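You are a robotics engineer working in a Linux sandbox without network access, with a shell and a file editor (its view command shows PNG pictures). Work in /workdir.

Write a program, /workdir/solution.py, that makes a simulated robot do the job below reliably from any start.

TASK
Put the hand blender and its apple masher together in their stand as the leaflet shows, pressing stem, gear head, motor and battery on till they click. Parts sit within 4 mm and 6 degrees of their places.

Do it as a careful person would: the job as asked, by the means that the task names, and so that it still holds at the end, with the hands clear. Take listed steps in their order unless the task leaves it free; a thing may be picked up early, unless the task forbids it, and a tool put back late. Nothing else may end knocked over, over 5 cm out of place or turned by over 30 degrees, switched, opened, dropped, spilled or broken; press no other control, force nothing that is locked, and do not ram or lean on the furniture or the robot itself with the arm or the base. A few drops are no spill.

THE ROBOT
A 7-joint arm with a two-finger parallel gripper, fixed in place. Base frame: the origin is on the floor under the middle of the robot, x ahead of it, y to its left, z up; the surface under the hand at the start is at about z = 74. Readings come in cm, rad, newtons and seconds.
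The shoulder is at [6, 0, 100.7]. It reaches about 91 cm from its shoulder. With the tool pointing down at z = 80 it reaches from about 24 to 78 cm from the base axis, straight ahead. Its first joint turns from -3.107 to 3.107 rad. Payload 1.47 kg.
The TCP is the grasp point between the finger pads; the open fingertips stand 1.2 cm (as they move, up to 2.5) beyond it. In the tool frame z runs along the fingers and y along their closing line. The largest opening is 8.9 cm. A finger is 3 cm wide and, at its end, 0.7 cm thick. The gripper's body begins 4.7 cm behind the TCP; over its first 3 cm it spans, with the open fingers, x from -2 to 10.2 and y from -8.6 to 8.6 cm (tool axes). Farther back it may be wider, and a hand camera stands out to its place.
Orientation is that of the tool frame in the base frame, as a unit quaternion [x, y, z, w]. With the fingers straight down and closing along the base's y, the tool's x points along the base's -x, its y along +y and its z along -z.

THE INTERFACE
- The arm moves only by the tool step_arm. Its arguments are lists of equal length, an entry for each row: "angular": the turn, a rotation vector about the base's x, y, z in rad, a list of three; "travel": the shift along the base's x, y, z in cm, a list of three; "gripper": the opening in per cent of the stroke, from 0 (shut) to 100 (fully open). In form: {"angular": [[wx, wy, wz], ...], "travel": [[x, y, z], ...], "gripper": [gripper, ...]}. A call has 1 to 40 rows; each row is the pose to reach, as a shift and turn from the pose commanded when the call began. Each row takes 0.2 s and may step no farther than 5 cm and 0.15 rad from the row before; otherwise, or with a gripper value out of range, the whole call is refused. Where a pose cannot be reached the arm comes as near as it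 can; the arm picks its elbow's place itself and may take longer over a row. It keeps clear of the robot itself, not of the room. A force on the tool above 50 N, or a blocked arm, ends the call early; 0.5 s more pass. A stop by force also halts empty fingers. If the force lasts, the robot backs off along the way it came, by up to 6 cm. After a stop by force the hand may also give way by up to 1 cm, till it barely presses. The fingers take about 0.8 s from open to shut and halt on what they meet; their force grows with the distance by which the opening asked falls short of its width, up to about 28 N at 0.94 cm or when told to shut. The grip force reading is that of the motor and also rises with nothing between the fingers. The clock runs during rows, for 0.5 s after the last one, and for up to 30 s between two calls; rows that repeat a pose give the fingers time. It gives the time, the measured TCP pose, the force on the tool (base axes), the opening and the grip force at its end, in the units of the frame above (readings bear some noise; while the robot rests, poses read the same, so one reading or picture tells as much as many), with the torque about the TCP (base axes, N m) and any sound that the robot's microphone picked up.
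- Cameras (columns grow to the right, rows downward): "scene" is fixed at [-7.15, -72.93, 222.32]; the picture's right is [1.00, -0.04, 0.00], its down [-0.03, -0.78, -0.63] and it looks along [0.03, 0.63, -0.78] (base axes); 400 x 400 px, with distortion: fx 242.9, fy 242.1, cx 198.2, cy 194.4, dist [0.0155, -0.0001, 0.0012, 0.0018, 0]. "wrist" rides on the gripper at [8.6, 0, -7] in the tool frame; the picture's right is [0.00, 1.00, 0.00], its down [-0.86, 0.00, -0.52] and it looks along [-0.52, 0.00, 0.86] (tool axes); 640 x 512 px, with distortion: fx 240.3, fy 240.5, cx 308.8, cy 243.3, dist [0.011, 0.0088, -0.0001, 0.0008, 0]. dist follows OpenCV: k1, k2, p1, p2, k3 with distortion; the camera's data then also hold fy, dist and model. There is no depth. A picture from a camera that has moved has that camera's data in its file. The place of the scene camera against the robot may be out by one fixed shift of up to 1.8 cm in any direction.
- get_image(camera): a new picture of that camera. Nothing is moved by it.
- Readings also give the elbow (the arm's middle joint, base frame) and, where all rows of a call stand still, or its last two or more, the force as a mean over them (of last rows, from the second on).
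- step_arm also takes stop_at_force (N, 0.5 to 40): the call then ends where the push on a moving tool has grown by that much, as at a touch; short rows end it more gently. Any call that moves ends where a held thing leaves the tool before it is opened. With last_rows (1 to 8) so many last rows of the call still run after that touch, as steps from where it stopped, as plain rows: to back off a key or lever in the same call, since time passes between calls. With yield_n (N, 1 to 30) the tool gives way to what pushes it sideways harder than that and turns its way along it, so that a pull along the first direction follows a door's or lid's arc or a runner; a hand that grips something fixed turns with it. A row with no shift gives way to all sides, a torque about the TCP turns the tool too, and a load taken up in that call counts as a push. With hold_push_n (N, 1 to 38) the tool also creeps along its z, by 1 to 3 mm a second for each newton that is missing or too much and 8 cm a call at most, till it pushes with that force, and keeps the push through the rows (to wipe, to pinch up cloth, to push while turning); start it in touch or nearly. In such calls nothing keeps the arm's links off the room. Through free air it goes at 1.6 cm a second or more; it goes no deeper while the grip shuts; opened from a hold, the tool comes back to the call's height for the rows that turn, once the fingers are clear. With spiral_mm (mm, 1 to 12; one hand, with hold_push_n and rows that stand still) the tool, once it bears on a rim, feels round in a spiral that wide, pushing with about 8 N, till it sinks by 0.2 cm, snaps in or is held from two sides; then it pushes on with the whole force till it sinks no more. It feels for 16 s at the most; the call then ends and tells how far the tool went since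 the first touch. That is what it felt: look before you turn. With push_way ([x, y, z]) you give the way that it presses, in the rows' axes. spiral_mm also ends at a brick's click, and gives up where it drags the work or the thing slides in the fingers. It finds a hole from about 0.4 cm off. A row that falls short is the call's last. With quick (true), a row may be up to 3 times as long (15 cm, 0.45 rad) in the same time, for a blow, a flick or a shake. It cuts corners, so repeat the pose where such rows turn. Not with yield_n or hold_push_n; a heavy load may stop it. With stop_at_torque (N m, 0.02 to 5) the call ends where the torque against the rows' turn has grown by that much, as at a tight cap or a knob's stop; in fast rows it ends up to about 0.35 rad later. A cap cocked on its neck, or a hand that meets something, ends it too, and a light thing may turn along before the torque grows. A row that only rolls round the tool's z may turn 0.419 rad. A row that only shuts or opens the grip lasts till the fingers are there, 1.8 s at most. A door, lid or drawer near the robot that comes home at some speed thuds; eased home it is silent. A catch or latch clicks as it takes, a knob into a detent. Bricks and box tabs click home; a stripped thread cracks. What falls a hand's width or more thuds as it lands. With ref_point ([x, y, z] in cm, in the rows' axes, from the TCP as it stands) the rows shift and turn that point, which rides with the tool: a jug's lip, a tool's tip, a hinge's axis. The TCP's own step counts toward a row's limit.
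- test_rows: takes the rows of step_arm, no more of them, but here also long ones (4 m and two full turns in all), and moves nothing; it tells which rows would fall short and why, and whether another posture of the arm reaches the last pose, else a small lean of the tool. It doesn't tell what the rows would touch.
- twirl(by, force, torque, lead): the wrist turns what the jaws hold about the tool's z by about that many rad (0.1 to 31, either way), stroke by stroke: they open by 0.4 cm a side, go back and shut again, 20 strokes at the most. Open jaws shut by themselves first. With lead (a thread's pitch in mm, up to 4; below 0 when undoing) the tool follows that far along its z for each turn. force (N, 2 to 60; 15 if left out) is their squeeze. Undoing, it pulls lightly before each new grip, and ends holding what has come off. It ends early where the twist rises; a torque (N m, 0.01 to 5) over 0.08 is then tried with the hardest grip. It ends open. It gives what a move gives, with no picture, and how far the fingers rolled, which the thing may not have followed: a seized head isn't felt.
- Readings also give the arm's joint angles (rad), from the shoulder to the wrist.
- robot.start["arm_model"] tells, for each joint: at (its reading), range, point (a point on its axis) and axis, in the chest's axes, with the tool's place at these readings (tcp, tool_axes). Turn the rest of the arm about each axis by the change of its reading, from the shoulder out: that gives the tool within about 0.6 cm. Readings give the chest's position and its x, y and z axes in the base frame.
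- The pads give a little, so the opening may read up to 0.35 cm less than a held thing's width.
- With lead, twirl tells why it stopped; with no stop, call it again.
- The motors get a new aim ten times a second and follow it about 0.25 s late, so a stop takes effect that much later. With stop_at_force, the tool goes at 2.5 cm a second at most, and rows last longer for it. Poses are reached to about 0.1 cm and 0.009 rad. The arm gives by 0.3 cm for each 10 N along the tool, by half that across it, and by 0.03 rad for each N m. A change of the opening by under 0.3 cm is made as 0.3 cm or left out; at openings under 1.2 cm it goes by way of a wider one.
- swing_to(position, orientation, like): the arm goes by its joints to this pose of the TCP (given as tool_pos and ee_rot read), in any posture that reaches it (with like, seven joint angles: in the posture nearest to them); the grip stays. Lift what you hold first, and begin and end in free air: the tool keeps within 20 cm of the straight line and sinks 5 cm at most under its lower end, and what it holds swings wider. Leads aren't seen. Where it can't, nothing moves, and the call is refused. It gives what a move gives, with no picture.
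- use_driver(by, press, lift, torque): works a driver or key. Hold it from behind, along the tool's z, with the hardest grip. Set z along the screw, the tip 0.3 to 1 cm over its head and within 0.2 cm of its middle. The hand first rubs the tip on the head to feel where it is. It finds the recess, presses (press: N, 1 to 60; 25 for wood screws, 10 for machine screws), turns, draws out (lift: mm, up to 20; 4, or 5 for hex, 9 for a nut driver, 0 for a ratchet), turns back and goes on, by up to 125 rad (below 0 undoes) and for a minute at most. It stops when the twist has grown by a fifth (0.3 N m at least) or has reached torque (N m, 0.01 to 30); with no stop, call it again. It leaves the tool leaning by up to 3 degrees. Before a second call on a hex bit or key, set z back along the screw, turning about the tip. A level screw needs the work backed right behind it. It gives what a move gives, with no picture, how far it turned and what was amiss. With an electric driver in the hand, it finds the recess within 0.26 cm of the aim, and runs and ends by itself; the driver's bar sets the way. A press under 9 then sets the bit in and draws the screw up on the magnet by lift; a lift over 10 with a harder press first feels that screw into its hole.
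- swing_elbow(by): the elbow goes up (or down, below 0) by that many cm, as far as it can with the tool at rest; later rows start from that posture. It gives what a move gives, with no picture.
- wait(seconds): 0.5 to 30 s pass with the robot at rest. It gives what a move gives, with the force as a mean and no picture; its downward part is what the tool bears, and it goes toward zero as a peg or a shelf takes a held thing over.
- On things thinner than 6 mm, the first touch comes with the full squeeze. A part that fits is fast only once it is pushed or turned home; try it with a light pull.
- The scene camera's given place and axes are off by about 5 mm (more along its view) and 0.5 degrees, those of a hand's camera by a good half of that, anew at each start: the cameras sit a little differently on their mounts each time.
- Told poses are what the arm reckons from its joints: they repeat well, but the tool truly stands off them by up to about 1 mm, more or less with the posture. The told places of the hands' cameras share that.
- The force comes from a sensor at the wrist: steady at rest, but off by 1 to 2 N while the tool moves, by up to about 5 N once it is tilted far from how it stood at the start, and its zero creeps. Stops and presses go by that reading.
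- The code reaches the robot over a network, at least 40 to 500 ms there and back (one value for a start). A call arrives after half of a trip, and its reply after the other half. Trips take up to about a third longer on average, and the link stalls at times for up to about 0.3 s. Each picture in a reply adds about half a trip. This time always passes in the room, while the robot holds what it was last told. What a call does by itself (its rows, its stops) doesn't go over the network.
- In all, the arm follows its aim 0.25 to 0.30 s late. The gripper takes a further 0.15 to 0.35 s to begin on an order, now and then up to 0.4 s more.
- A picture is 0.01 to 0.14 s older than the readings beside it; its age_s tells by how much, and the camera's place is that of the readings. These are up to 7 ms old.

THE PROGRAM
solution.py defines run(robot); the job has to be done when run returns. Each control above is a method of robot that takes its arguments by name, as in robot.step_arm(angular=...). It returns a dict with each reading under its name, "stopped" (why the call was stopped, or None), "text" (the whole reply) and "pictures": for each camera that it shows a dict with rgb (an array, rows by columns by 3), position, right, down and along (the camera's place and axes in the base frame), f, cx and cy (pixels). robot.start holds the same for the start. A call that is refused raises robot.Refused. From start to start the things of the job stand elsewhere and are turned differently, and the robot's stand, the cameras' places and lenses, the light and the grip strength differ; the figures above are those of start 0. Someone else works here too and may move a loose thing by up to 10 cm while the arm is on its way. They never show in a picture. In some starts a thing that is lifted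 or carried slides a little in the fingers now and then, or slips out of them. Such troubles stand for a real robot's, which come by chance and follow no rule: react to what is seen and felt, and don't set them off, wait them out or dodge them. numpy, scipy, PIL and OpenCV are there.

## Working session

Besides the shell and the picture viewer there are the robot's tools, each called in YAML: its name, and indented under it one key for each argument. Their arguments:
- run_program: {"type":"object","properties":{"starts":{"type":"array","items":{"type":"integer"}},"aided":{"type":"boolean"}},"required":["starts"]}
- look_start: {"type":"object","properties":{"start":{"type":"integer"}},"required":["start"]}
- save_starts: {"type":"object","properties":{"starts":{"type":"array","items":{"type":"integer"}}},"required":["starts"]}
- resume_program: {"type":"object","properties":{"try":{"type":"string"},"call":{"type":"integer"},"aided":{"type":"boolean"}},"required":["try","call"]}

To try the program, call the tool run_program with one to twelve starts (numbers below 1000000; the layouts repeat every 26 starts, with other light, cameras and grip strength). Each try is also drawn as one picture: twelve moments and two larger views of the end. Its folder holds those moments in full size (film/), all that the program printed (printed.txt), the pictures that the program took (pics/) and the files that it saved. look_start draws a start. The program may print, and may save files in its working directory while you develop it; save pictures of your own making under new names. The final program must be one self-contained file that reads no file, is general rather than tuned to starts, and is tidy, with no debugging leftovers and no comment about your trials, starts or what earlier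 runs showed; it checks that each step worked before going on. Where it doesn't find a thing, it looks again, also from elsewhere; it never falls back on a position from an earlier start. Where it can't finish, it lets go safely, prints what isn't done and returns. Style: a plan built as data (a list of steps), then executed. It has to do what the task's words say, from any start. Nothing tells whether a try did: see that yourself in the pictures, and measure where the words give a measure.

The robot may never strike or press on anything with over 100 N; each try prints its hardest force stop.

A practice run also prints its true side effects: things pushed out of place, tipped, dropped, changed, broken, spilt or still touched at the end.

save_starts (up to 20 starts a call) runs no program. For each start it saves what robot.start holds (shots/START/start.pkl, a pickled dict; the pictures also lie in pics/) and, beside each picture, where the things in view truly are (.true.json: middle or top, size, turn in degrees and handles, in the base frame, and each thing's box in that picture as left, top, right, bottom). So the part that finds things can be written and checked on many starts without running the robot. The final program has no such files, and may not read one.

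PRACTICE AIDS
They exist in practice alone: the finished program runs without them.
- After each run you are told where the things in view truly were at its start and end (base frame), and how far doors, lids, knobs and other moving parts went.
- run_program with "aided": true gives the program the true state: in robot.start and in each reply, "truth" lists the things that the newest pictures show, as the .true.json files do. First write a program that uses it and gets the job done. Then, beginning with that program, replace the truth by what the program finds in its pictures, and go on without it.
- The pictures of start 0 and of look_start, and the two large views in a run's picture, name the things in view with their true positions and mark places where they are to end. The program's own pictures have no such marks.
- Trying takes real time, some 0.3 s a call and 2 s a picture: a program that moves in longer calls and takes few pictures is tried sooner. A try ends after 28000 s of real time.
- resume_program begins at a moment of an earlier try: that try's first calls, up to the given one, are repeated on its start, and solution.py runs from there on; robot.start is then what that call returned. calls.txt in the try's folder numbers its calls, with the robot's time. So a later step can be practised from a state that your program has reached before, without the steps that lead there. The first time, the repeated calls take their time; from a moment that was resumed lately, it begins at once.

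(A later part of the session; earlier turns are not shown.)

```bash
cd /workdir && cat src/d_arm.py src/g_job.py
```

```text
# ---------------------------------------------------------------- the arm
# A pose of the tool is (x, y, z, heading, pitch). The camera's side faces the heading, the fingers lean
# that way by the pitch, and they always close along a level line.

class Trouble(Exception):
    """Something went otherwise than planned."""


SHOULDER = np.array([6.0, 0.0])
GIVE = np.array([0.015, 0.015, 0.03])  # cm for each newton
# Joint ranges that keep the arm off its stops, its full stretch and a straight wrist.
EASY_LOW = np.array([-2.5, -1.8, -3, 0.75, -2.3, 0.2, -2.9])
EASY_HIGH = np.array([2.5, 1.9, 3, 3.13, 2.3, 2.9, 2.9])


def attitude(poses):
    return about_z(poses[..., 3]) @ about_y(-poses[..., 4]) @ np.diag([1.0, -1.0, -1.0])


def raised(poses, by):
    return poses + np.multiply.outer(by, [0, 0, 1, 0, 0])


def distance(poses, pose):
    return np.linalg.norm((poses - pose) * [1, 1, 1, 9, 9], axis=-1)


def bearing(points):
    return azimuth(points[..., :2] - SHOULDER)


def drawn_in(pose, reach):
    """The pose, brought within that distance of the shoulder's axis."""
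    out = pose[:2] - SHOULDER
    return np.r_[SHOULDER + out * min(1, reach / np.linalg.norm(out)), pose[2:]]


class Arm:
    def __init__(self, robot):
        self.robot, self.reading = robot, robot.start
        self.model = {key: np.array(value, float) for key, value in robot.start["arm_model"].items()}
        self.chest = np.array(robot.start["chest position"])
        side = self.tool.rot[:, 0]
        rough = bearing(self.tool.pos) - self.reading["joint angles"][6]
        self.angles = np.array([rough + wrap(azimuth(side) - rough), np.arcsin(side[2])])
        self.opening = STROKE
        self.held_width = None
        self.clicked = False
        self.bumps = 0

    @property
    def tool(self):
        return Thing("tool", np.array(self.reading["tool_pos"]), Rotation.from_quat(self.reading["ee_rot"]).as_matrix())

    @property
    def pose(self):
        return np.r_[self.reading["tool_pos"], self.angles]

    @property
    def gap(self):
        return float(np.clip(self.reading["finger_gap"], 0, STROKE))

    def postures(self, poses):
        """Joint angles for the poses with the elbow up, and whether they reach them."""
        model, wanted = self.model, attitude(poses)
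        joints = np.tile([0, 0.3, 0, 1.7, 0, 1.2, 0], (len(poses), 1))
        joints[:, 0], joints[:, 6] = bearing(poses), bearing(poses) - poses[:, 3]
        for _ in range(16):
            rot, shift, points, axes = np.tile(np.eye(3), (len(poses), 1, 1)), self.chest, [], []
            for point, axis, angle in zip(model["point"], unit(model["axis"]), (joints - model["at"]).T):
                points.append(rot @ point + shift)
                axes.append(rot @ axis)
                rot = rot @ turn(np.outer(angle, axis))
                shift = points[-1] - rot @ point
            tcp = rot @ model["tcp"] + shift
            miss = np.c_[(poses[:, :3] - tcp) / 30, turn_of(wanted @ model["tool_axes"] @ rot.transpose(0, 2, 1))]
            jacobian = np.dstack([np.cross(axes, tcp - np.array(points)) / 30, axes]).transpose(1, 0, 2)
            jacobian[:, 2] = 0
            normal = jacobian @ jacobian.transpose(0, 2, 1) + 1e-3 * np.eye(7)
            change = np.linalg.solve(normal, jacobian @ miss[..., None])[..., 0]
            joints += change / np.maximum(1, np.abs(change).max(1, keepdims=True) / 0.4)
        return joints, np.linalg.norm(miss, axis=1) < 0.005

    def strain(self, poses):
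        """How awkward each pose is for the arm; infinite where it is out of easy reach."""
        joints, reached = self.postures(poses)
        margins = np.minimum(joints - EASY_LOW, EASY_HIGH - joints)
        return np.where(reached & (margins > 0).all(1), 3 * np.exp(-np.abs(margins) / 0.25).sum(1), np.inf)

    def listen(self, reply):
        self.clicked |= "snap" in str(reply.get("heard"))

    def note(self, reading):
        self.reading = reading
        self.listen(reading)
        if self.held_width and ("left the tool" in str(reading["stopped"]) or self.gap < 0.3 * self.held_width):
            self.held_width = None
            raise Trouble("it slipped out of the fingers")

    def send(self, travel, angular, **guards):
        self.note(self.robot.step_arm(travel=travel.tolist(), angular=angular.tolist(),
                                      gripper=[100 * (self.opening / STROKE)] * len(travel), **guards))

    def stay(self, rows, **guards):
        self.send(np.zeros((rows, 3)), np.zeros((rows, 3)), **guards)

    def follow(self, waypoints, pace, **guards):
        """Moves through the waypoints at pace cm a row; tells whether it got to the end without a stop."""
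        path = np.vstack([self.pose, waypoints])
        rows = np.vstack([line_between(a, b, pace)[1:] for a, b in pairwise(path)])
        for poses in np.array_split(rows, -(-len(rows) // 40)):
            tool = self.tool
            try:
                self.send(poses[:, :3] - tool.pos, turn_of(attitude(poses) @ tool.rot.T), **guards)
            finally:
                nearest = np.linalg.norm(attitude(poses) - self.tool.rot, axis=(1, 2)).argmin()
                short = self.reading["stopped"] or "out of reach" in self.reading["text"]
                self.angles = poses[nearest if short else -1, 3:]
            if short:
                return False
        return True

    def move(self, waypoints, pace=4.0):
        if self.follow(waypoints, pace):
            return
        if not self.reading["stopped"]:
            raise Trouble("the arm does not reach there")
        self.bumps += 1
        raise Trouble("the arm has met something on its way")

    def lower(self, shift, pace=0.4):
        """Shifts sideways, then goes down until it touches something; tells how far short of the end that was."""
        end = self.pose[2] + shift[2]
        travel = spread(shift * [1, 1, 0], shift, max(pace, abs(shift[2]) / 38))
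        self.send(travel, 0 * travel, stop_at_force=4.0)
        return self.pose[2] - end

    def press(self, force, spiral):
        """Presses straight down; with a spiral, in mm, it feels round for the hole first."""
        self.stay(10, push_way=[0, 0, -1], hold_push_n=force, **({"spiral_mm": spiral} if spiral else {}))

    def ease(self):
        """Takes the load off whatever the tool presses on."""
        force = np.array(self.reading["force"])
        if np.linalg.norm(force) > 5:
            self.follow([self.pose + np.r_[0.85 * GIVE * force, 0, 0]], pace=0.5)

    def set_fingers(self, opening):
        self.opening, self.held_width = min(opening, STROKE), None
        self.stay(2)

    def is_twisted(self):
        """Whether the arm has strayed far from its easy posture."""
        joints, reached = self.postures(self.pose[None])
        return reached[0] and np.abs(joints[0] - self.reading["joint angles"]).max() > 1.0

    def swing(self, pose):
        """Goes through free air to a pose, in the easy posture."""
        with suppress(self.robot.Refused):
            self.note(self.robot.swing_to(position=pose[:3].tolist(), like=self.postures(pose[None])[0][0].tolist(),
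                                          orientation=Rotation.from_matrix(attitude(pose)).as_quat().tolist()))
            self.angles = pose[3:]


def line_between(start, end, pace):
    """Poses from start to end that lie one row apart."""
    change = end - start
    rows = max(np.linalg.norm(change[:3]) / pace, np.linalg.norm(change[3:]) / 0.12, 1)
    return np.linspace(start, end, int(np.ceil(rows - 1e-6)) + 1)


# ---------------------------------------------------------------- room to move

MAP_LOW, MAP_HIGH, CELL = np.array([10.0, -70.0]), np.array([125.0, 90.0]), 0.25
MAP = grid(MAP_LOW, MAP_HIGH, CELL)
MARGINS, MARGIN_COSTS = (0.25, 0.75, 1.5, 3.0), (np.inf, 3.0, 1.5, 0.7)
CLUTTER_HEIGHT = 2.5
HAND = [Box((-2, -5, -7.7), (2, 5, -4.7)), Box((-4, -7, -17), (4, 7, -7.7)),
        Box((2, -6, -15), (10.2, 6, -4.7)), Box((-7, -7, -31), (7, 7, -17))]


@lru_cache(None)
def hand_cloud(*gaps):
    """Points on the hand and wrist, with the fingers at each of the gaps, in the tool's axes."""
    return np.vstack([box.surface(1.2)[0] for box in HAND]
                     + [box.surface(0.75)[0] for gap in gaps for box in finger_boxes(gap)])


def cells(points):
    ij = np.clip((points[..., :2] - MAP_LOW) / CELL + 0.5, 0, np.array(MAP.shape[:2]) - 1).astype(int)
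    return ij[..., 0], ij[..., 1]


def widened(layer, margin):
    steps = spread(-margin, margin, CELL)
    return cv2.dilate(np.float32(layer), np.uint8(np.hypot(steps, steps[:, None]) < margin + CELL / 2))


class Terrain:
    """The heights of what stands on the table, widened by each of MARGINS."""

    def __init__(self, things, clutter):
        heights = np.full(MAP.shape[:2], TABLE)
        for thing in things:
            cloud = thing.cloud()
            np.maximum.at(heights, cells(cloud), cloud[:, 2])
            if thing.kind == "leaflet":
                heights[MAP[..., 0] > cloud[:, 0].max()] = TABLE + 60  # the wall behind it
        self.clutter, self.cores = clutter > 0, -widened(-widened(heights, CELL), 1.0)
        cluttered = np.maximum(heights, TABLE + CLUTTER_HEIGHT * clutter)
        self.layers = np.dstack([widened(heights, MARGINS[0])] + [widened(cluttered, m) for m in MARGINS[1:]])
        self.room = distance_transform_edt(self.layers[..., 1] <= TABLE) * CELL  # how far the table is bare all round

    def headroom(self, poses, cloud):
        """How far a cloud that rides with the tool is above the terrain, for each pose and margin."""
        points = poses[:, None, :3] + cloud @ attitude(poses).transpose(0, 2, 1)
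        return (points[..., 2:] - self.layers[cells(points)]).min(1)

    def tightness(self, poses, cloud):
        """How cramped each pose is; infinite where the cloud would touch something."""
        return np.where(self.headroom(poses, cloud) < 0.15, MARGIN_COSTS, 0).sum(1)

    def height(self, points):
        return self.layers[(*cells(points), 0)]

    def lets_pass(self, points):
        """Whether the points are over the table and do no more than graze what stands on it."""
        return not (self.clutter[cells(points)] | (points[..., 2] < self.cores[cells(points)] - 0.4)).any()

    def could_bear(self, thing):
        """Whether the thing could rest at its pose, neither buried nor in mid-air."""
        above = thing.cloud()[:, 2] - self.height(thing.cloud())
        return np.mean(above < -0.5) < 0.4 and above.min() < 1

    def above(self, poses, cloud, clearance=2.0):
        """The poses, raised where needed to clear everything by a wide margin."""
        return raised(poses, np.maximum(clearance - self.headroom(poses, cloud)[:, -1], 0))

    def route(self, stops, cloud, pace):
        """Waypoints straight up, then across by way of the stops, no higher than needed, then straight down."""
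        line = np.vstack([stops[0], *(line_between(a, b, pace)[1:] for a, b in pairwise(stops) if (a != b).any())])
        needed = maximum_filter1d(self.above(line, cloud)[:, 2], 3)
        line[:, 2] = np.minimum(np.maximum.accumulate(needed), np.maximum.accumulate(needed[::-1])[::-1])
        return np.vstack([line[0], line, line[-1], stops[-1]])

    def free_spots(self, near, shun, count=6):
        """Roomy places on the bare table within easy reach and far from the things to shun, the nearer ones first."""
        reach = np.linalg.norm(MAP[..., :2] - SHOULDER, axis=2)
        merit = (np.minimum(self.room, 9) - 0.1 * np.linalg.norm((MAP - near)[..., :2], axis=2)
                 - 0.4 * np.maximum(np.abs(reach - 46) - 8, 0) - 100 * (self.room < 4))
        merit -= sum(50 * (np.linalg.norm(MAP - centre_of(thing), axis=2) < 20) for thing in shun)
        spots = []
        for _ in range(count):
            spots.append(MAP.reshape(-1, 3)[merit.argmax()])
            merit[np.linalg.norm(MAP - spots[-1], axis=2) < 6] = -np.inf
        return spots


# ---------------------------------------------------------------- the job

@dataclass(frozen=True)
class Step:
    part: str
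    onto: str
    seat: tuple  # where the part's underside ends, in the axes of what it goes onto
    depth: float  # how far it slides in after it could first catch on a rim
    slack: float = 0.0  # how far above its seat it may be let go
    clicks: bool = False


PLAN = [
    Step("cage", "stand", (BIG_RING, 0, PLATE), depth=1.2, slack=0.4),
    Step("paddle", "cage", (0, 0, 0.4), depth=3.2, slack=0.6),
    Step("stem", "cage", (0, 0, 3.0), depth=0.8, clicks=True),
    Step("first rod", "stem", (0, 0, 4.15), depth=7.15, slack=1.8),
    Step("gear head", "stem", (0, 0, 9.78), depth=2.9, clicks=True),
    Step("foot", "stand", (SMALL_RING, 0, PLATE), depth=2.4, slack=0.4),
    Step("second rod", "foot", (0, 0, 6.95), depth=7.15, slack=1.8),
    Step("motor", "foot", (0, 0, 12.55), depth=2.9, clicks=True),
    Step("battery", "motor", (0, 0, 10.75), depth=1.5, clicks=True),
]

LANDMARKS = ["stand", "cage", "stem", "gear head", "holder"]
DOWNWARD = 30 * DEG  # the pitch at which the camera looks straight down
SURVEY = np.array([[x, y, z, heading * DEG, DOWNWARD] for x, y, z, heading in [
    (35, -18, 104, 0), (56, -20, 104, 0), (52, -12, 102, 90), (56, 22, 104, 0), (52, 16, 102, -90), (35, 20, 104, 0)]])
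SECOND_SURVEY = np.array([[x, y, 99, heading * DEG, DOWNWARD] for x, y, heading in [
    (40, 34, 40), (60, 30, 60), (64, 2, 0), (42, 0, 0), (62, -28, -60), (40, -32, -40)]])
CRUISE = TABLE + 19  # the empty hand passes over every loose part at this height
# Presses to try in turn: the force, and the width in mm of a spiral that feels for the hole.
FIRM_PRESSES = [(18, 0), (28, 0), (28, 3), (36, 0)]
LIGHT_PRESSES = [(8, 0), (8, 3), (8, 0)]
SPIGOT = 1.5  # a part that stops higher than this above its seat is not on its spigot
FINGER_SLIDE = 3.0  # how far the fingers may slide down a part while they press it on
ACTIONS_PER_STEP, SAME_TROUBLES, BUMPS = 50, 6, 2  # after so many the job is given up


class Hopeless(Exception):
    """The job cannot be finished."""


class Job:
    def __init__(self, robot):
        self.robot, self.arm, self.scene, self.mount = robot, Arm(robot), Scene(), Mount()
        self.held = self.grip = self.in_hand = None  # the held part's name, its grip and its pose in the tool's axes
        self.handled = PLAN[0].part  # the part that the hand last went for
        self.bound_for_seat = False  # or else for a free spot on the table
        self.button_known = False
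        self.failed_poses = []
        self.hemmed_in = []  # parts round which room is being made
        self.misses = 0
        self.done = []

    # ------------------------------------------------------------ going and looking

    def riding_cloud(self):
        cloud = hand_cloud(round(self.arm.gap), round(self.arm.opening))
        return np.vstack([cloud, self.in_hand.cloud()]) if self.held else cloud
< truncated lines 321-434 >
...self.go_near(np.r_[point[:2] - back * about_z(pose[3])[:2, 0], pose[2:4], pitch])
        return self.picture()

    def look_for_button(self):
        """Looks round the motor; turns its axes so that -y faces the button, and tells whether that is known."""
        scene, motor = self.scene, self.scene.things["motor"]
        band = np.r_[motor.world(BUTTON_HEIGHT * UP)[:2], top_of(motor)[2]]
        self.arm.opening = STROKE
        for heading in self.nearest_first(bearing(band) + np.arange(-150, 151, 60) * DEG):
            views = self.look_from([np.r_[band + about_z(heading) @ [4, 0, 6], heading, 0]])
            self.relocate("motor", views)
            motor = scene.things["motor"]
            angle = button_angle(motor, views[0], scene.others("motor"))
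            if angle is not None:
                break
        else:
            if motor.tilt < 60 * DEG:
                return False
            angle = azimuth(-motor.rot[2])  # it lies on its button
        motor.rot = motor.rot @ about_z(angle + np.pi / 2)
        return True

    def relocate(self, name, views):
        """Brings the place of a thing up to date from views that should show it."""
        scene = self.scene
        carrier = scene.carriers.get(name)
        if carrier == "stand" and scene.confirm(name, views):
            return
        if not (scene.track(carrier or name, views) and (not carrier or scene.confirm(name, views))):
            if "stand" in (name, carrier):
                self.inspect_stand(name)
            else:
                scene.remove(name)
            raise Trouble(f"the {name} is not where it was")

    def inspect_stand(self, name):
        """Looks round the stand; if the named part has left its place there, it is to be put back."""
        views = self.seek("stand")
        if name in self.done and not self.scene.confirm(name, views):
            for step in PLAN:
                if step.part in self.done and name in (step.part, step.onto):
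                    self.done.remove(step.part)
                    self.scene.remove(step.part)

    def seat_of(self, step):
        return Thing("seat", self.scene.things[step.onto].world(step.seat), self.scene.things["stand"].rot)

    # ------------------------------------------------------------ taking a part

    def choose_grasp(self, name, step):
        """A grasp with which a part can go straight to its seat, or else one to set it down elsewhere."""
        self.handled = name
        self.button_known = name == "motor" and self.look_for_button()
        part, planner = self.scene.things[name], Planner(self.arm, self.scene.terrain(name))
        best_for = partial(planner.best_grasp, part, self.button_known, self.failed_poses)
        if name == step.part and (part.tilt < 30 * DEG or part.kind == "rod"):
            if grasp := best_for(partial(planner.seating, seat=self.seat_of(step), slack=step.slack), True):
                return grasp
        rests = planner.rests(part.kind, centre_of(part), self.hemmed_in)
        return best_for(partial(planner.setting_down, rests=rests), False)

    def fetch(self, step):
        """Takes the step's part; if that is hemmed in, takes a neighbour that is in the way or pushes it free."""
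        scene, self.hemmed_in = self.scene, []
        self.untwist()
        if grasp := self.choose_grasp(step.part, step):
            return self.pick(step.part, grasp)
        part = scene.things[step.part]
        self.hemmed_in = [part]
        loose = [name for name in GRIPS if name in scene.things and name not in (step.part, *self.done)]
        for name in sorted(loose, key=lambda name: np.linalg.norm(scene.things[name].pos - part.pos)):
            if (np.linalg.norm(scene.things[name].pos - centre_of(part)) < 18
                    and np.isfinite(Planner(self.arm, scene.terrain(step.part, name)).awkwardness(part))
                    and (grasp := self.choose_grasp(name, step))):
                return self.pick(name, grasp)
        return self.shove(step.part)

    def shove(self, name):
        """Pushes a part into the open with the shut fingers."""
        arm, scene = self.arm, self.scene
        path = Planner(arm, scene.terrain(name)).best_shove(scene.things[name], self.failed_poses)
        if path is None:
            scene.remove(name)
            raise Trouble("the hand cannot get at it")
        arm.set_fingers(0)
        self.travel(raised(path[0], 4))
        if arm.lower(-4 * UP) < 0.6:
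            arm.follow([arm.pose + path[-1] - path[0]], pace=0.4, stop_at_force=5.0)
        arm.ease()
        self.back_off(name, path[0])

    def pick(self, name, grasp):
        """Looks at a part from above and from close by, then takes it."""
        arm, scene, planned = self.arm, self.scene, self.scene.things[name]

        def aim(views):
            self.relocate(name, views)
            part = scene.things[name]
            if np.linalg.norm(part.pos - planned.pos) > 1.2 or part.rot[:, 2] @ planned.rot[:, 2] < 0.97:
                raise Trouble("it has moved")
            poses = grasp_poses(part, grasp.grip)[0]
            return poses[distance(poses, grasp.pose + np.r_[part.pos - planned.pos, 0, 0]).argmin()]

        arm.opening = grasp.opening
        views = [self.view_from_above(centre_of(planned), raised(grasp.pose, max(CRUISE - grasp.pose[2], 6)))]
        scene.review(views)
        pose = aim(views)
        self.travel(raised(pose, max(top_of(planned)[2] + 3.5 - pose[2], 3)))
        views.append(self.picture())
        if scene.refit(name, scene.things[name], views[1:])[0] < GONE:
            raise Trouble("it has moved")
        pose = aim(views)
        if arm.lower((pose - arm.pose)[:3], pace=0.5) > 0.3:
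            if planned.lies and arm.pose[2] < top_of(planned)[2] + 1:
                self.roll_free(name)
            self.back_off(name, pose)
            raise Trouble("the fingers touched something on their way down")
        arm.ease()
        in_hand = arm.tool.relative(scene.things[name])
        arm.set_fingers(0)
        if abs(arm.gap - grasp.grip.width + 0.05) > (0.4 if grasp.grip.firm else 0.1 + 0.3 * grasp.grip.width):
            arm.set_fingers(grasp.opening)
            self.back_off(name, pose)
            raise Trouble("the fingers did not close on it")
        scene.remove(name)
        self.held, self.grip, self.in_hand, arm.held_width = name, grasp.grip, clamped(in_hand), arm.gap
        self.bound_for_seat, self.misses = grasp.for_seat, 0

    def roll_free(self, name):
        """Rolls the part that lies between the open fingers a little toward the side with more room."""
        arm, terrain, centre = self.arm, self.scene.terrain(name), centre_of(self.scene.things[name])
        way = max(np.outer([-1, 1], arm.tool.rot[:, 1]), key=lambda way: terrain.room[cells(centre + 5 * way)])
        path = raised(arm.pose, 0.3) + np.outer(range(5), np.r_[way[:2], 0, 0, 0])
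        if terrain.room[cells(centre + 4 * way)] > 2 and terrain.headroom(path, self.riding_cloud())[2:, 0].min() > 0:
            arm.follow(path, pace=0.25, stop_at_force=5.0)

    def back_off(self, name, pose):
        """Lifts the hand from a part that it may have disturbed."""
        self.failed_poses.append(pose)
        self.scene.remove(name)
        self.arm.move([raised(self.arm.pose, 6)], pace=2.0)

    def check_hold(self, view):
        """Measures how the part sits in the fingers, and tells whether it has slid."""
        was, self.in_hand = self.in_hand, measure_hold(self.in_hand, self.grip, [view.relative_to(self.arm.tool)])
        return np.linalg.norm(self.in_hand.pos - was.pos) > 0.1

    # ------------------------------------------------------------ putting it down

    def line_up(self, step):
        """Brings the held part over its seat; tells how far above the seat it is to be let go."""
        arm, scene = self.arm, self.scene
        for _ in range(4):
            seat = self.seat_of(step)
            planner = Planner(arm, scene.terrain())
            cost, heading, release = planner.seating(self.in_hand, self.grip, arm.pose, seat, step.slack)
            if not np.isfinite(cost) or (step.clicks and abs(self.in_hand.rot[1, 2]) > 2.5 * DEG):
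                break
            pose = holding_poses(self.in_hand, seat.pos, [heading])[0]
            view = self.view_from_above(seat.pos, raised(pose, step.depth + 2))
            slid = self.check_hold(view)
            self.relocate(step.onto, [self.past_load(view)])
            place = self.seat_of(step).pos
            if slid or np.linalg.norm(place - seat.pos) > 1:
                continue
            pose = holding_poses(self.in_hand, place, [heading])[0]
            self.travel(raised(pose, step.depth + 0.8))
            if not self.check_hold(self.picture()):
                return release
        self.bound_for_seat = False
        raise Trouble("it cannot be lined up as it is held")

    def press_home(self, step):
        """Presses the lowered part on, unless it has caught too high or met nothing; tells whether it is in."""
        arm, seat = self.arm, self.seat_of(step).pos

        def height():
            return arm.tool.world(self.in_hand.pos)[2] - seat[2]

        def is_in():
            return arm.clicked if step.clicks else height() < step.slack + 0.3

        if -0.8 < height() < (SPIGOT if step.clicks else step.depth) + 0.4:
            for force, spiral in FIRM_PRESSES if step.clicks else LIGHT_PRESSES:
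                if not is_in() and height() > (0.3 if spiral else -FINGER_SLIDE):
                    arm.press(force, spiral)
        arm.ease()
        return is_in()

    def insert(self, step):
        """Lowers the held part into its seat, presses it home and lets go."""
        arm, scene = self.arm, self.scene
        release = self.line_up(step)
        seat, hover = self.seat_of(step).pos, arm.pose
        arm.lower(seat - arm.tool.world(self.in_hand.pos) + (-1 if step.clicks else release or -0.3) * UP)
        if not self.press_home(step):
            self.misses += 1
            self.bound_for_seat = self.misses < 3
            arm.move([raised(arm.pose, hover[2] + 1 - arm.pose[2])], pace=1.0)
            self.check_hold(self.picture())
            self.inspect_stand(step.onto)
            raise Trouble("it does not go in")
        part = stood_up(arm.tool.absolute(self.in_hand))
        self.let_go(TIGHT_PLAY)
        scene.put(step.part, replace(part, pos=np.r_[part.pos[:2], seat[2]]))
        if not scene.confirm(step.part, [self.picture()]) and not arm.clicked:
            scene.remove(step.part)
            raise Trouble("it does not look seated")

    def let_go(self, play):
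        """Opens the fingers and lifts them off the part."""
        arm, top = self.arm, top_of(self.arm.tool.absolute(self.in_hand))
        self.scene.last_seen[self.held], self.held = top, None
        arm.set_fingers(self.grip.gap(play))
        arm.move([raised(arm.pose, max(top[2] + 6 - arm.pose[2], 4))] * 2, pace=2.0)

    def is_home(self, step):
        """Whether the part was last seen in its place, and has clicked if it should."""
        part = self.scene.things[step.part]
        off = max(part.tilt / (4 * DEG), np.linalg.norm((part.pos - self.seat_of(step).pos) / [0.8, 0.8, 0.4]))
        return self.arm.clicked and off < 4 if step.clicks else off < 1

    def set_down(self):
        """Puts the held part on a free spot of the table, upright if that can be done."""
        arm, planner = self.arm, Planner(self.arm, self.scene.terrain())
        rests = planner.rests(self.in_hand.kind, arm.pose[:3], self.hemmed_in)
        self.travel(planner.terrain.above(raised(arm.pose, 1)[None], self.riding_cloud())[0])
        self.check_hold(self.picture())
        for _ in range(3):
            cost, pose = planner.setting_down(self.in_hand, self.grip, arm.pose, rests)
            if not np.isfinite(cost):
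                pose = np.r_[rests[0, :3] - (self.riding_cloud() @ arm.tool.rot[2]).min() * UP, arm.angles]
            self.travel(raised(pose, 2))
            if not self.check_hold(self.picture()):
                break
        self.set_down_here()

    def set_down_here(self):
        """Lowers the held part until something bears it, and lets go."""
        self.arm.lower((TABLE - 1 - self.arm.tool.world(self.riding_cloud())[:, 2].min()) * UP, pace=0.3)
        self.arm.ease()
        self.let_go(AMPLE_PLAY)

    # ------------------------------------------------------------ the whole

    def advance(self, step):
        """Does the next thing that the step needs, in whatever state the parts are."""
        scene = self.scene
        missing = [name for name in (step.onto, self.handled, step.part) if name not in (*scene.things, self.held)]
        if self.held and not self.arm.held_width:
            self.let_go(TIGHT_PLAY)
        elif missing:
            self.seek(missing[0], self.hiding_places(missing[0]))
        elif self.held == step.part and self.bound_for_seat:
            self.insert(step)
        elif self.held:
            self.set_down()
        elif self.is_home(step):
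            scene.carriers[step.part] = "stand"
            self.done.append(step.part)
            self.failed_poses = []
        elif self.arm.clicked:
            raise Hopeless(f"The {step.part} has come out of the stand along with what it is fastened to.")
        else:
            self.fetch(step)

    def carry_out(self, plan):
        """Works on the first step that is not done, till none is left."""
        actions, troubles, clicked = Counter(), Counter(), {}
        while step := next((step for step in plan if step.part not in self.done), None):
            actions[step] += 1
            if actions[step] > ACTIONS_PER_STEP or SAME_TROUBLES in troubles.values() or self.arm.bumps >= BUMPS:
                raise Hopeless(f"The {step.part} could not be put in its place.")
            self.arm.clicked = clicked.get(step, False)
            try:
                self.advance(step)
            except Trouble as trouble:
                print(f"{step.part}: {trouble}")
                troubles[step, str(trouble)] += 1
            clicked[step] = step.clicks and self.arm.clicked

    def withdraw(self):
        """Puts down what is still held and takes the hand away."""
        for put_down in (self.set_down, self.set_down_here):
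            with suppress(Trouble):
                if self.arm.held_width:
                    put_down()
        with suppress(Trouble):
            pose = drawn_in(self.arm.pose, 30)
            self.go_near(np.r_[pose[:2], TABLE + 40, pose[3], 0])


def run(robot):
    job = Job(robot)
    try:
        job.survey()
        job.carry_out(PLAN)
    except (Trouble, Hopeless) as trouble:
        print(trouble)
    job.withdraw()
    left = [f"{step.part} onto {step.onto}" for step in PLAN if step.part not in job.done]
    print("Not done: " + ", ".join(left) if left else "The blender and the masher are assembled.")
```

```bash
cd /workdir && sed -n 55,180p src/g_job.py
```

```text
        self.misses = 0
        self.done = []

    # ------------------------------------------------------------ going and looking

    def riding_cloud(self):
        cloud = hand_cloud(round(self.arm.gap), round(self.arm.opening))
        return np.vstack([cloud, self.in_hand.cloud()]) if self.held else cloud

    def travel(self, goal):
        """Goes to a pose, over whatever is in the way, and nearer to the shoulder where it would be overstretched."""
        arm, terrain, cloud = self.arm, self.scene.terrain(), self.riding_cloud()
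        start, pace = arm.pose, 3.0 if self.held else 4.0
        cruising = not self.held and np.linalg.norm((goal - start)[:2]) > 13
        direct = [np.r_[pose[:2], CRUISE if cruising else min(start[2], goal[2]), pose[3:]] for pose in (start, goal)]
        inward = np.array([drawn_in(pose, 58) for pose in direct])
        for stops in (direct, inward, inward * [1, 1, 1, 1, 0]):
            route = terrain.route([start, *stops, goal], cloud, pace)
            if np.isfinite(arm.strain(route[2:])).all():
                break
        arm.move(route, pace)

    def untwist(self):
        if self.arm.is_twisted():
            pose = drawn_in(self.arm.pose, 42)
            top = max(top_of(thing)[2] for thing in self.scene.others("leaflet"))
            self.travel(np.r_[pose[:2], top + 14, pose[3], 0])
            self.arm.swing(self.arm.pose)

    def picture(self):
        reply = self.robot.get_image(camera="wrist")
        self.arm.listen(reply)
        return View(reply["pictures"]["wrist"], self.arm.gap, self.mount)

    def past_load(self, view):
        return view.without(self.arm.tool.absolute(self.in_hand)) if self.held else view

    def go_near(self, pose):
        """Goes to a pose in free air, or as close to it as the arm easily gets."""
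        reaches = np.linalg.norm(pose[:2] - SHOULDER) - np.arange(0, 25, 1.5)
        poses = self.scene.terrain().above(np.array([drawn_in(pose, r) for r in reaches]), self.riding_cloud(), 1.5)
        self.travel(poses[np.isfinite(self.arm.strain(poses)).argmax()])

    def look_from(self, poses):
        views = []
        for pose in poses:
            self.go_near(pose)
            views.append(self.past_load(self.picture()))
        return views

    def around(self, point, height=TABLE + 21):
        """Three poses that show a point from different sides."""
        reach = np.clip(np.linalg.norm(point[:2] - SHOULDER), 30, 64)
        x, y = SHOULDER + reach * unit(point[:2] - SHOULDER)
        headings = self.nearest_first(bearing(point) + np.array([-110, 0, 110]) * DEG)
        return [np.array([x, y, height, heading, 8 * DEG]) for heading in headings]

    def nearest_first(self, headings):
        """A rising sequence of headings, begun at the end that is nearer to the hand's own."""
        return headings if self.arm.pose[3] < headings.mean() else headings[::-1]

    def survey(self):
        """Finds the things, and from their pictures the camera's exact place on the hand."""
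        arm, scene = self.arm, self.scene
        poses = SURVEY if arm.pose[1] < 0 else SURVEY[::-1]
        arm.move([raised(arm.pose, 108 - arm.pose[2])])
        arm.swing(raised(poses[0], 4))
        views = []
        for pose in poses:
            arm.move([pose, pose])
            views.append(self.picture())
        self.mount.table_hue = table_hue(views, *MIDDLE_PATCH)
        scene.find("leaflet", views, BACK_PATCH, least=GONE)
        for name in LANDMARKS:
            scene.find(name, views, TABLE_PATCH)
        fit(scene.others(), views, calibrate=True)
        for name in [*LANDMARKS, "motor", "battery", "paddle", "foot"]:
            if name not in scene.things and not scene.find(name, views, TABLE_PATCH):
                self.seek(name)
        views += self.look_from(self.around(scene.things["stand"].pos, CRUISE))
        fit([thing for thing in scene.others() if thing.kind != "leaflet"], views, calibrate=True)
        scene.note_bare_table(views)
        for name in RODS:
            scene.things[name], scene.carriers[name] = scene.in_holder(name), "holder"

    def seek(self, name, guesses=()):
        """Looks for a thing around its last place, then all over the table; gives the views that show it."""
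        scene, views = self.scene, []
        near = top_of(scene.things[name]) if name in scene.things else scene.last_seen.get(name, TABLE_MIDDLE)
        height = max(near[2] + 5, TABLE + 21)
        if not self.held:
            self.arm.opening = STROKE
        for poses, patch, least in [(self.around(near, height), patch_around(near, 20), 0.45),
                                    (SECOND_SURVEY, TABLE_PATCH, 0.4), (SURVEY, TABLE_PATCH, LIKELY)]:
            views = views[-6:] + self.look_from([raised(pose, max(height - pose[2], 0)) for pose in poses])
            scene.review(views, fallen=True)
            if scene.find(name, views, patch, True, least, guesses):
                if scene.things[name].tilt < LEANING * DEG or self.look_at_both_ends(name):
                    return views
                del scene.things[name]
        raise Trouble(f"the {name} is nowhere to be seen")

    def hiding_places(self, name):
        """Poses off the table that a part may have: in its seat, or back in the holder."""
        kind = kind_of(name)
        seats = [self.seat_of(step).pos for step in PLAN if step.part == name and step.onto in ("stand", *self.done)]
        places = [Thing(kind, seat, about_z(yaw * DEG)) for seat in seats for yaw in YAWS.get(kind, [0])]
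        return places + ([self.scene.in_holder(name)] if name in RODS else [])

    def look_at_both_ends(self, name):
        """Makes sure of the pose of a part that seems to have fallen over, and tells whether it is really there."""
        top, axis = top_of(self.scene.things[name]), azimuth(self.scene.things[name].rot[:, 2])
        end = bearing(top) + wrap(axis - bearing(top) + np.pi / 2, np.pi) - np.pi / 2
        headings = self.nearest_first(end + np.array([0, 90, 180]) * DEG)
        views = self.look_from([np.r_[top + about_z(heading) @ [3, 0, 12], heading, 0] for heading in headings])
        return self.scene.find(name, views, patch_around(top, 10), fallen=True)

    def view_from_above(self, point, pose):
        """Takes a picture with the camera over the point and the tool about as high and as turned as in pose."""
        pitch = np.clip(pose[4], -20 * DEG, 40 * DEG)
        back = CAMERA[0] + 12 * min(np.sin(pitch), 0)
        self.go_near(np.r_[point[:2] - back * about_z(pose[3])[:2, 0], pose[2:4], pitch])
        return self.picture()

    def look_for_button(self):
        """Looks round the motor; turns its axes so that -y faces the button, and tells whether that is known."""
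```

```bash
cd /workdir && grep -n "does not reach" -B22 -A14 runs/027_start108/log.txt | cut -c1-260; cat dev/wrap.py
```

```text
66- 74  198.9  set_fingers 0.0 -> 1.35 F [0.7, 0.1, -0.7] 
67- 74  198.9 insert FIRST ROD
68- 76  203.6   check_hold  q 0.68 [-1.99  0.    9.09] 15.1 | fit q 0.72 d [0.01 0.03 0.06] 15.1 | err [ 0.   -0.13  0.03] tilt 0.0/0 
69- 76  203.6   refit stem v1 q 0.89 [72.16 20.95 78.41] d [-0.03 -0.01 -0.  ] err [ 0.06 -0.15  0.01] tilt 0.0/0 
70- 78  207.5   check_hold  q 0.42 [-1.99  0.    9.09] 15.1 | fit q 0.49 d [ 0.02  0.06 -0.06] 14.9 | err [ 0.   -0.11  0.13] tilt 0.1/2 [0.8s]
71- 78  207.5  line_up [71.88 20.67 99.82 45.68 15.1 ] rel 1.2 q [ 0.14  0.61  0.18  1.19  0.03  1.12 -0.52] [1.6s]
72- 79  213.4  . step_ {'stop_at_force': 4.0} [71.79, 20.62, 93.07] F [0.3, 0.0, -0.2] gap 1.35  
73- 82  216.6  refit first rod v1 q 0.67 [72.15 20.88 82.56] d [ 0.05 -0.05 -0.  ] err [ 0.15 -0.12  0.06] tilt 0.0/0 
74- 82  216.6 choose_grasp [ 56.03  28.81  77.94 -83.06   0.  ] h 3.2 o 6.3 seat True q [ 0.14  0.61  0.18  1.24  0.03  1.07 -0.53] [0.9s]
75- 82  216.6 pick GEAR HEAD
76- 84  224.5  refit gear head v1 q 0.50 [56.03 28.81 73.98] d [0. 0. 0.] err [ 0.13 -0.09 -0.02] tilt 0.0/0 UNSURE
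77- 84  224.5   refit gear head v1 q 0.52 [55.97 28.83 73.98] d [-0.05  0.01  0.  ] err [ 0.07 -0.07 -0.02] tilt 0.0/0 
78- 84  224.5  find gear head v1 q 0.52 [55.97 28.83 73.98] ax [0. 0. 1.] err [ 0.07 -0.07 -0.02] tilt 0.0/0 
79- 86  229.2  refit gear head v1 q 0.72 [56.04 28.9  73.98] d [ 0.06  0.08 -0.  ] err [ 0.14  0.   -0.02] tilt 0.0/0 
80- 86  229.2  refit gear head v2 q 0.62 [56.02 28.87 73.99] d [0.05 0.04 0.  ] err [ 0.12 -0.03 -0.01] tilt 0.0/0 
81- 87  233.2  . step_ {'stop_at_force': 4.0} [56.06, 28.87, 78.0] F [0.1, -0.4, -0.7] gap 6.33  
82- 88  235.6  set_fingers 0.0 -> 4.32 F [-0.1, -0.4, -0.7] 
83- 88  235.6 insert GEAR HEAD
84- 90  240.1   check_hold  q 0.52 [0.   0.   4.01] -0.1 | fit q 0.62 d [-0.04 -0.03  0.01] -0.2 | err [ 0.04 -0.12  0.07] tilt 0.1/0 
85- 90  240.1   refit stem v1 q 0.72 [72.15 20.95 78.41] d [-0.01 -0.01  0.  ] err [ 0.05 -0.15  0.01] tilt 0.0/0 
86- 92  247.1   check_hold SLID q 0.63 [-0.05 -0.02  4.56] -0.2 | fit q 0.64 d [-0.02 -0.    0.02] -0.3 | err [-0.02 -0.02  0.03] tilt 0.1/0 
87- 93  249.4   . step_ {} [71.99, 20.87, 95.97] F [-0.7, 0.1, -1.9] gap 4.35  {'out of reach, approached as far as the arm can': 'row 1 (row 1: the arm is stretched; short by 1.4 cm and 0.0 rad)'}
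88: 93  249.4  !! the arm does not reach there
89- 93  249.4 insert GEAR HEAD
90- 95  255.0   check_hold  q 0.43 [-0.05 -0.02  4.56] -0.2 | fit q 0.57 d [-0.03 -0.06  0.02] -0.3 | err [ 0.06 -0.09 -0.01] tilt 0.2/0 
91- 95  255.0   refit stem v1 q 0.75 [72.21 20.97 78.41] d [0.07 0.03 0.  ] err [ 0.11 -0.13  0.01] tilt 0.0/0 
92- 96  259.6   . step_ {} [71.64, 20.75, 97.46] F [-0.2, -0.4, -1.5] gap 4.35  {'out of reach, approached as far as the arm can': 'row 11 (row 11: the arm is stretched; short by 0.6 cm and 0.0 rad)'}
93: 96  259.6  !! the arm does not reach there
94- 96  259.6 insert GEAR HEAD
95- 96  259.6  !! it cannot be lined up as it is held
96- 96  259.6 set_down gear head
97- 98  263.7  check_hold SLID q 0.58 [-0.1  -0.04  5.12] -0.1 | fit q 0.59 d [-0.03 -0.    0.02] -0.2 | err [ 0.09 -0.03  0.05] tilt 0.3/0 
98-100  270.4  check_hold  q 0.53 [-0.1  -0.04  5.12] -0.1 | fit q 0.63 d [ 0.02 -0.05  0.02] -0.4 | err [0.1  0.05 0.04] tilt 0.2/1 
99-101  274.5  . step_ {'stop_at_force': 4.0} [53.64, 25.72, 79.11] F [-0.4, -0.2, -0.5] gap 4.35 row 11: the force on the tool changed by as much  
100-103  278.4 seek gear head
101-109  292.9   refit gear head v3 q 0.73 [53.66 25.71 74.  ] d [-0.01  0.01  0.  ] err [ 0.16 -0.09  0.  ] tilt 0.0/0 
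102-109  292.9   refit gear head v3 q 0.73 [53.65 25.71 74.  ] d [-0.01  0.    0.  ] err [ 0.15 -0.09  0.  ] tilt 0.0/0 
103-109  292.9   refit gear head v3 q 0.73 [53.65 25.71 74.  ] d [-0.01  0.    0.  ] err [ 0.15 -0.09  0.  ] tilt 0.0/0 
104-109  292.9   refit gear head v3 q 0.00 [72.55 20.95 88.19] d [ 0.34 -0.02  0.  ] err [19.05 -4.85 14.19] tilt 0.0/0 
105-109  292.9  find gear head v3 q 0.72 [53.67 25.7  74.  ] ax [0. 0. 1.] err [ 0.17 -0.1   0.  ] tilt 0.0/0 [3.8s]
106-109  292.9 choose_grasp [ 53.82  25.58  77.93 140.33  15.  ] h 3.2 o 6.3 seat True q [ 0.12  0.32  0.38  1.71  0.02  1.19 -1.94] [1.3s]
107-109  292.9 pick GEAR HEAD
# ---- dev logging wrapper (never part of the final file)
import time as _time, traceback as _tb, pickle as _pk
np.set_printoptions(precision=2, suppress=True, linewidth=200)
_NM={'blender stand':'stand','mashing cage':'cage','mashing paddle':'paddle','drive rod':'rod','blending foot':'foot','masher stem':'stem','gear head':'gear head','motor unit':'motor','battery pack':'battery','rod holder':'holder'}
class _D: truth=[]; n=0; clock=0; f=None; job=None; tr={}; depth=0; hook=None
def _log(*a):
    _D.f.write(f'{_D.n:3d} {_D.clock:6.1f} '+' '*_D.depth+' '.join(str(x) for x in a)+'\n'); _D.f.flush()
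class _Robot:
    def __init__(s,r): s._r=r; s.start=r.start; s.Refused=r.Refused
    def __getattr__(s,k):
        def call(**kw):
            o=(_D.hook and _D.hook(s._r,k,kw)) or getattr(s._r,k)(**kw); _D.n+=1; _D.clock=o.get('clock',_D.clock)
            if k=='get_image':
                _D.truth=o.get('truth',[]); j=_D.job
                _D.tr[_D.n]=dict(truth=_D.truth,gap=j.arm.gap,tool=(j.arm.tool.pos,j.arm.tool.rot),mount=(j.mount.error,j.mount.table_hue),held=j.held and (j.in_hand.kind,j.in_hand.pos,j.in_hand.rot),things={n:(t.kind,t.pos,t.rot) for n,t in j.scene.things.items()})
            g={a:b for a,b in kw.items() if a in('stop_at_force','hold_push_n','spiral_mm')}
            ex={a:b for a,b in o.items() if a in('heard','the tool went since the first touch') or 'reach' in a}
            if g or ex or o.get('stopped') or k=='swing_to': _log('.',k[:5],g,o.get('tool_pos'),'F',o.get('force'),'gap',o.get('finger_gap'),(o.get('stopped') or '')[11:60],ex or '')
            o.pop('truth',None)
            return o
        return call
def _err(t):
    c=[x for x in _D.truth if _NM.get(x['name'])==t.kind]
    if not c: return ''
    def base(x):
        if x['tilt']>12: return np.array(x['centre'])-t.rot@middle_of(t.kind)
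        return np.r_[np.array(x['centre'][:2])-(t.kind=='paddle')*.79*np.array([np.cos(x['yaw']*DEG),np.sin(x['yaw']*DEG)])-(t.rot@middle_of(t.kind))[:2]*(t.kind not in('stand','paddle')),x['foot_top_z'][0]]
    x=min(c,key=lambda x:np.linalg.norm(base(x)-t.pos))
    return f"err {t.pos-base(x)} tilt {t.tilt/DEG:.1f}/{x['tilt']}"+(f" yaw {azimuth(t.rot[:,0])/DEG:.0f}/{x['yaw']}" if t.kind in('motor','paddle','stand') else '')
def _wrap(cls,name,after=None,before=None):
    f=getattr(cls,name)
    def g(*a,**k):
        if before: _log(name,before(*a,**k))
        t=_time.process_time(); _D.depth+=1
        try: o=f(*a,**k)
        except Trouble as e:
            if before: _log('!!',e)
            raise
        finally: _D.depth-=1
        if after:
            m=after(o,*a,**k)
            if m: _log(name,m,f'[{_time.process_time()-t:.1f}s]' if _time.process_time()-t>.5 else '')
        return o
    setattr(cls,name,g)
_rev=Scene.review
def _review(s,*a,**k):
    _D.quiet=True
    try: _rev(s,*a,**k)
    finally: _D.quiet=False
Scene.review=_review; _D.quiet=False
_wrap(Scene,'refit',lambda o,s,n,t,v: None if _D.mute or _D.quiet and o[0]>LIKELY else f'{n} v{len(v)} q {o[0]:.2f} {o[1].pos} d {o[1].pos-t.pos} {_err(o[1])}')
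_cf=Scene.confirm
def _confirm(s,n,v,*a):
    was=s.things[n]; _D.mute=True
    try: o=_cf(s,n,v,*a)
    finally: _D.mute=False
    t=s.things[n]; _log('refit',f'{n} v{len(v)} q {quality(t,v,s.others(n)):.2f} {t.pos} d {t.pos-was.pos} {_err(t)}','' if o else 'UNSURE'); return o
Scene.confirm=_confirm; _D.mute=False
_wrap(Scene,'find',lambda o,s,n,v,*a,**k: f'{n} v{len(v)} '+(f'q {quality(s.things[n],v,s.others(n)):.2f} {s.things[n].pos} ax {s.things[n].rot[:,2]} {_err(s.things[n])}' if o else 'NOT FOUND'))
def _ch(o,j,view):
    V=[view.relative_to(j.arm.tool)]; t=replace(j.in_hand)
    for reach in (3, 3, 3, 2, 2, 2): fit([t],V,doubt=(0.02, 0.02, 0.04, 2e-3, 0.004, 0.02), reaches=[reach], pivot=np.zeros(3))
    ang=lambda t: np.arctan2(t.rot[0,2],-t.rot[2,2])/DEG
    return f"{'SLID' if o else ''} q {quality(j.in_hand,V):.2f} {j.in_hand.pos} {ang(j.in_hand):.1f} | fit q {quality(t,V):.2f} d {t.pos-j.in_hand.pos} {ang(t):.1f} | {_err(j.arm.tool.absolute(j.in_hand))}"
_wrap(Job,'check_hold',_ch)
_wrap(Job,'choose_grasp',lambda o,j,n,st: n+' NONE' if not o else f'{o.pose/[1,1,1,DEG,DEG]} h {o.grip.height} o {o.opening:.1f} seat {o.for_seat} q {np.array(j.arm.reading["joint angles"])}')
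_wrap(Job,'line_up',lambda o,j,st: f'{j.arm.pose/[1,1,1,DEG,DEG]} rel {o:.1f} q {np.array(j.arm.reading["joint angles"])}')
_wrap(Job,'look_for_button',lambda o,j: f'{o} {_err(j.scene.things["motor"])}')
_wrap(Job,'survey',lambda o,j: f'{j.mount.error*[1,1,1,100,100,100]}')
_wrap(Arm,'set_fingers',lambda o,a,g: f'{g:.1f} -> {a.gap} F {a.reading["force"]}' if g==0 else None)
_wrap(Job,'insert',before=lambda j,st: st.part.upper()); _wrap(Job,'pick',before=lambda j,n,g: n.upper()); _wrap(Job,'shove',before=lambda j,n: n)
_wrap(Planner,'best_shove',lambda o,*a: 'none' if o is None else f'{o[0]/[1,1,1,DEG,DEG]} by {(o[-1]-o[0])[:2]}')
_wrap(Job,'seek',before=lambda j,n,g=0: n); _wrap(Job,'set_down',before=lambda j: j.held)
_init=Job.__init__
def _i(s,r): _init(s,r); _D.job=s
Job.__init__=_i
_run=run
def run(robot):
    _D.f=open('log.txt','w')
    try: _run(_Robot(robot))
    except Exception: _log(_tb.format_exc()); print(_tb.format_exc()[-600:])
    _pk.dump(_D.tr,open('tr.pkl','wb')); _log('END cpu',_time.process_time()); print('calls',_D.n,'t',_D.clock)
```

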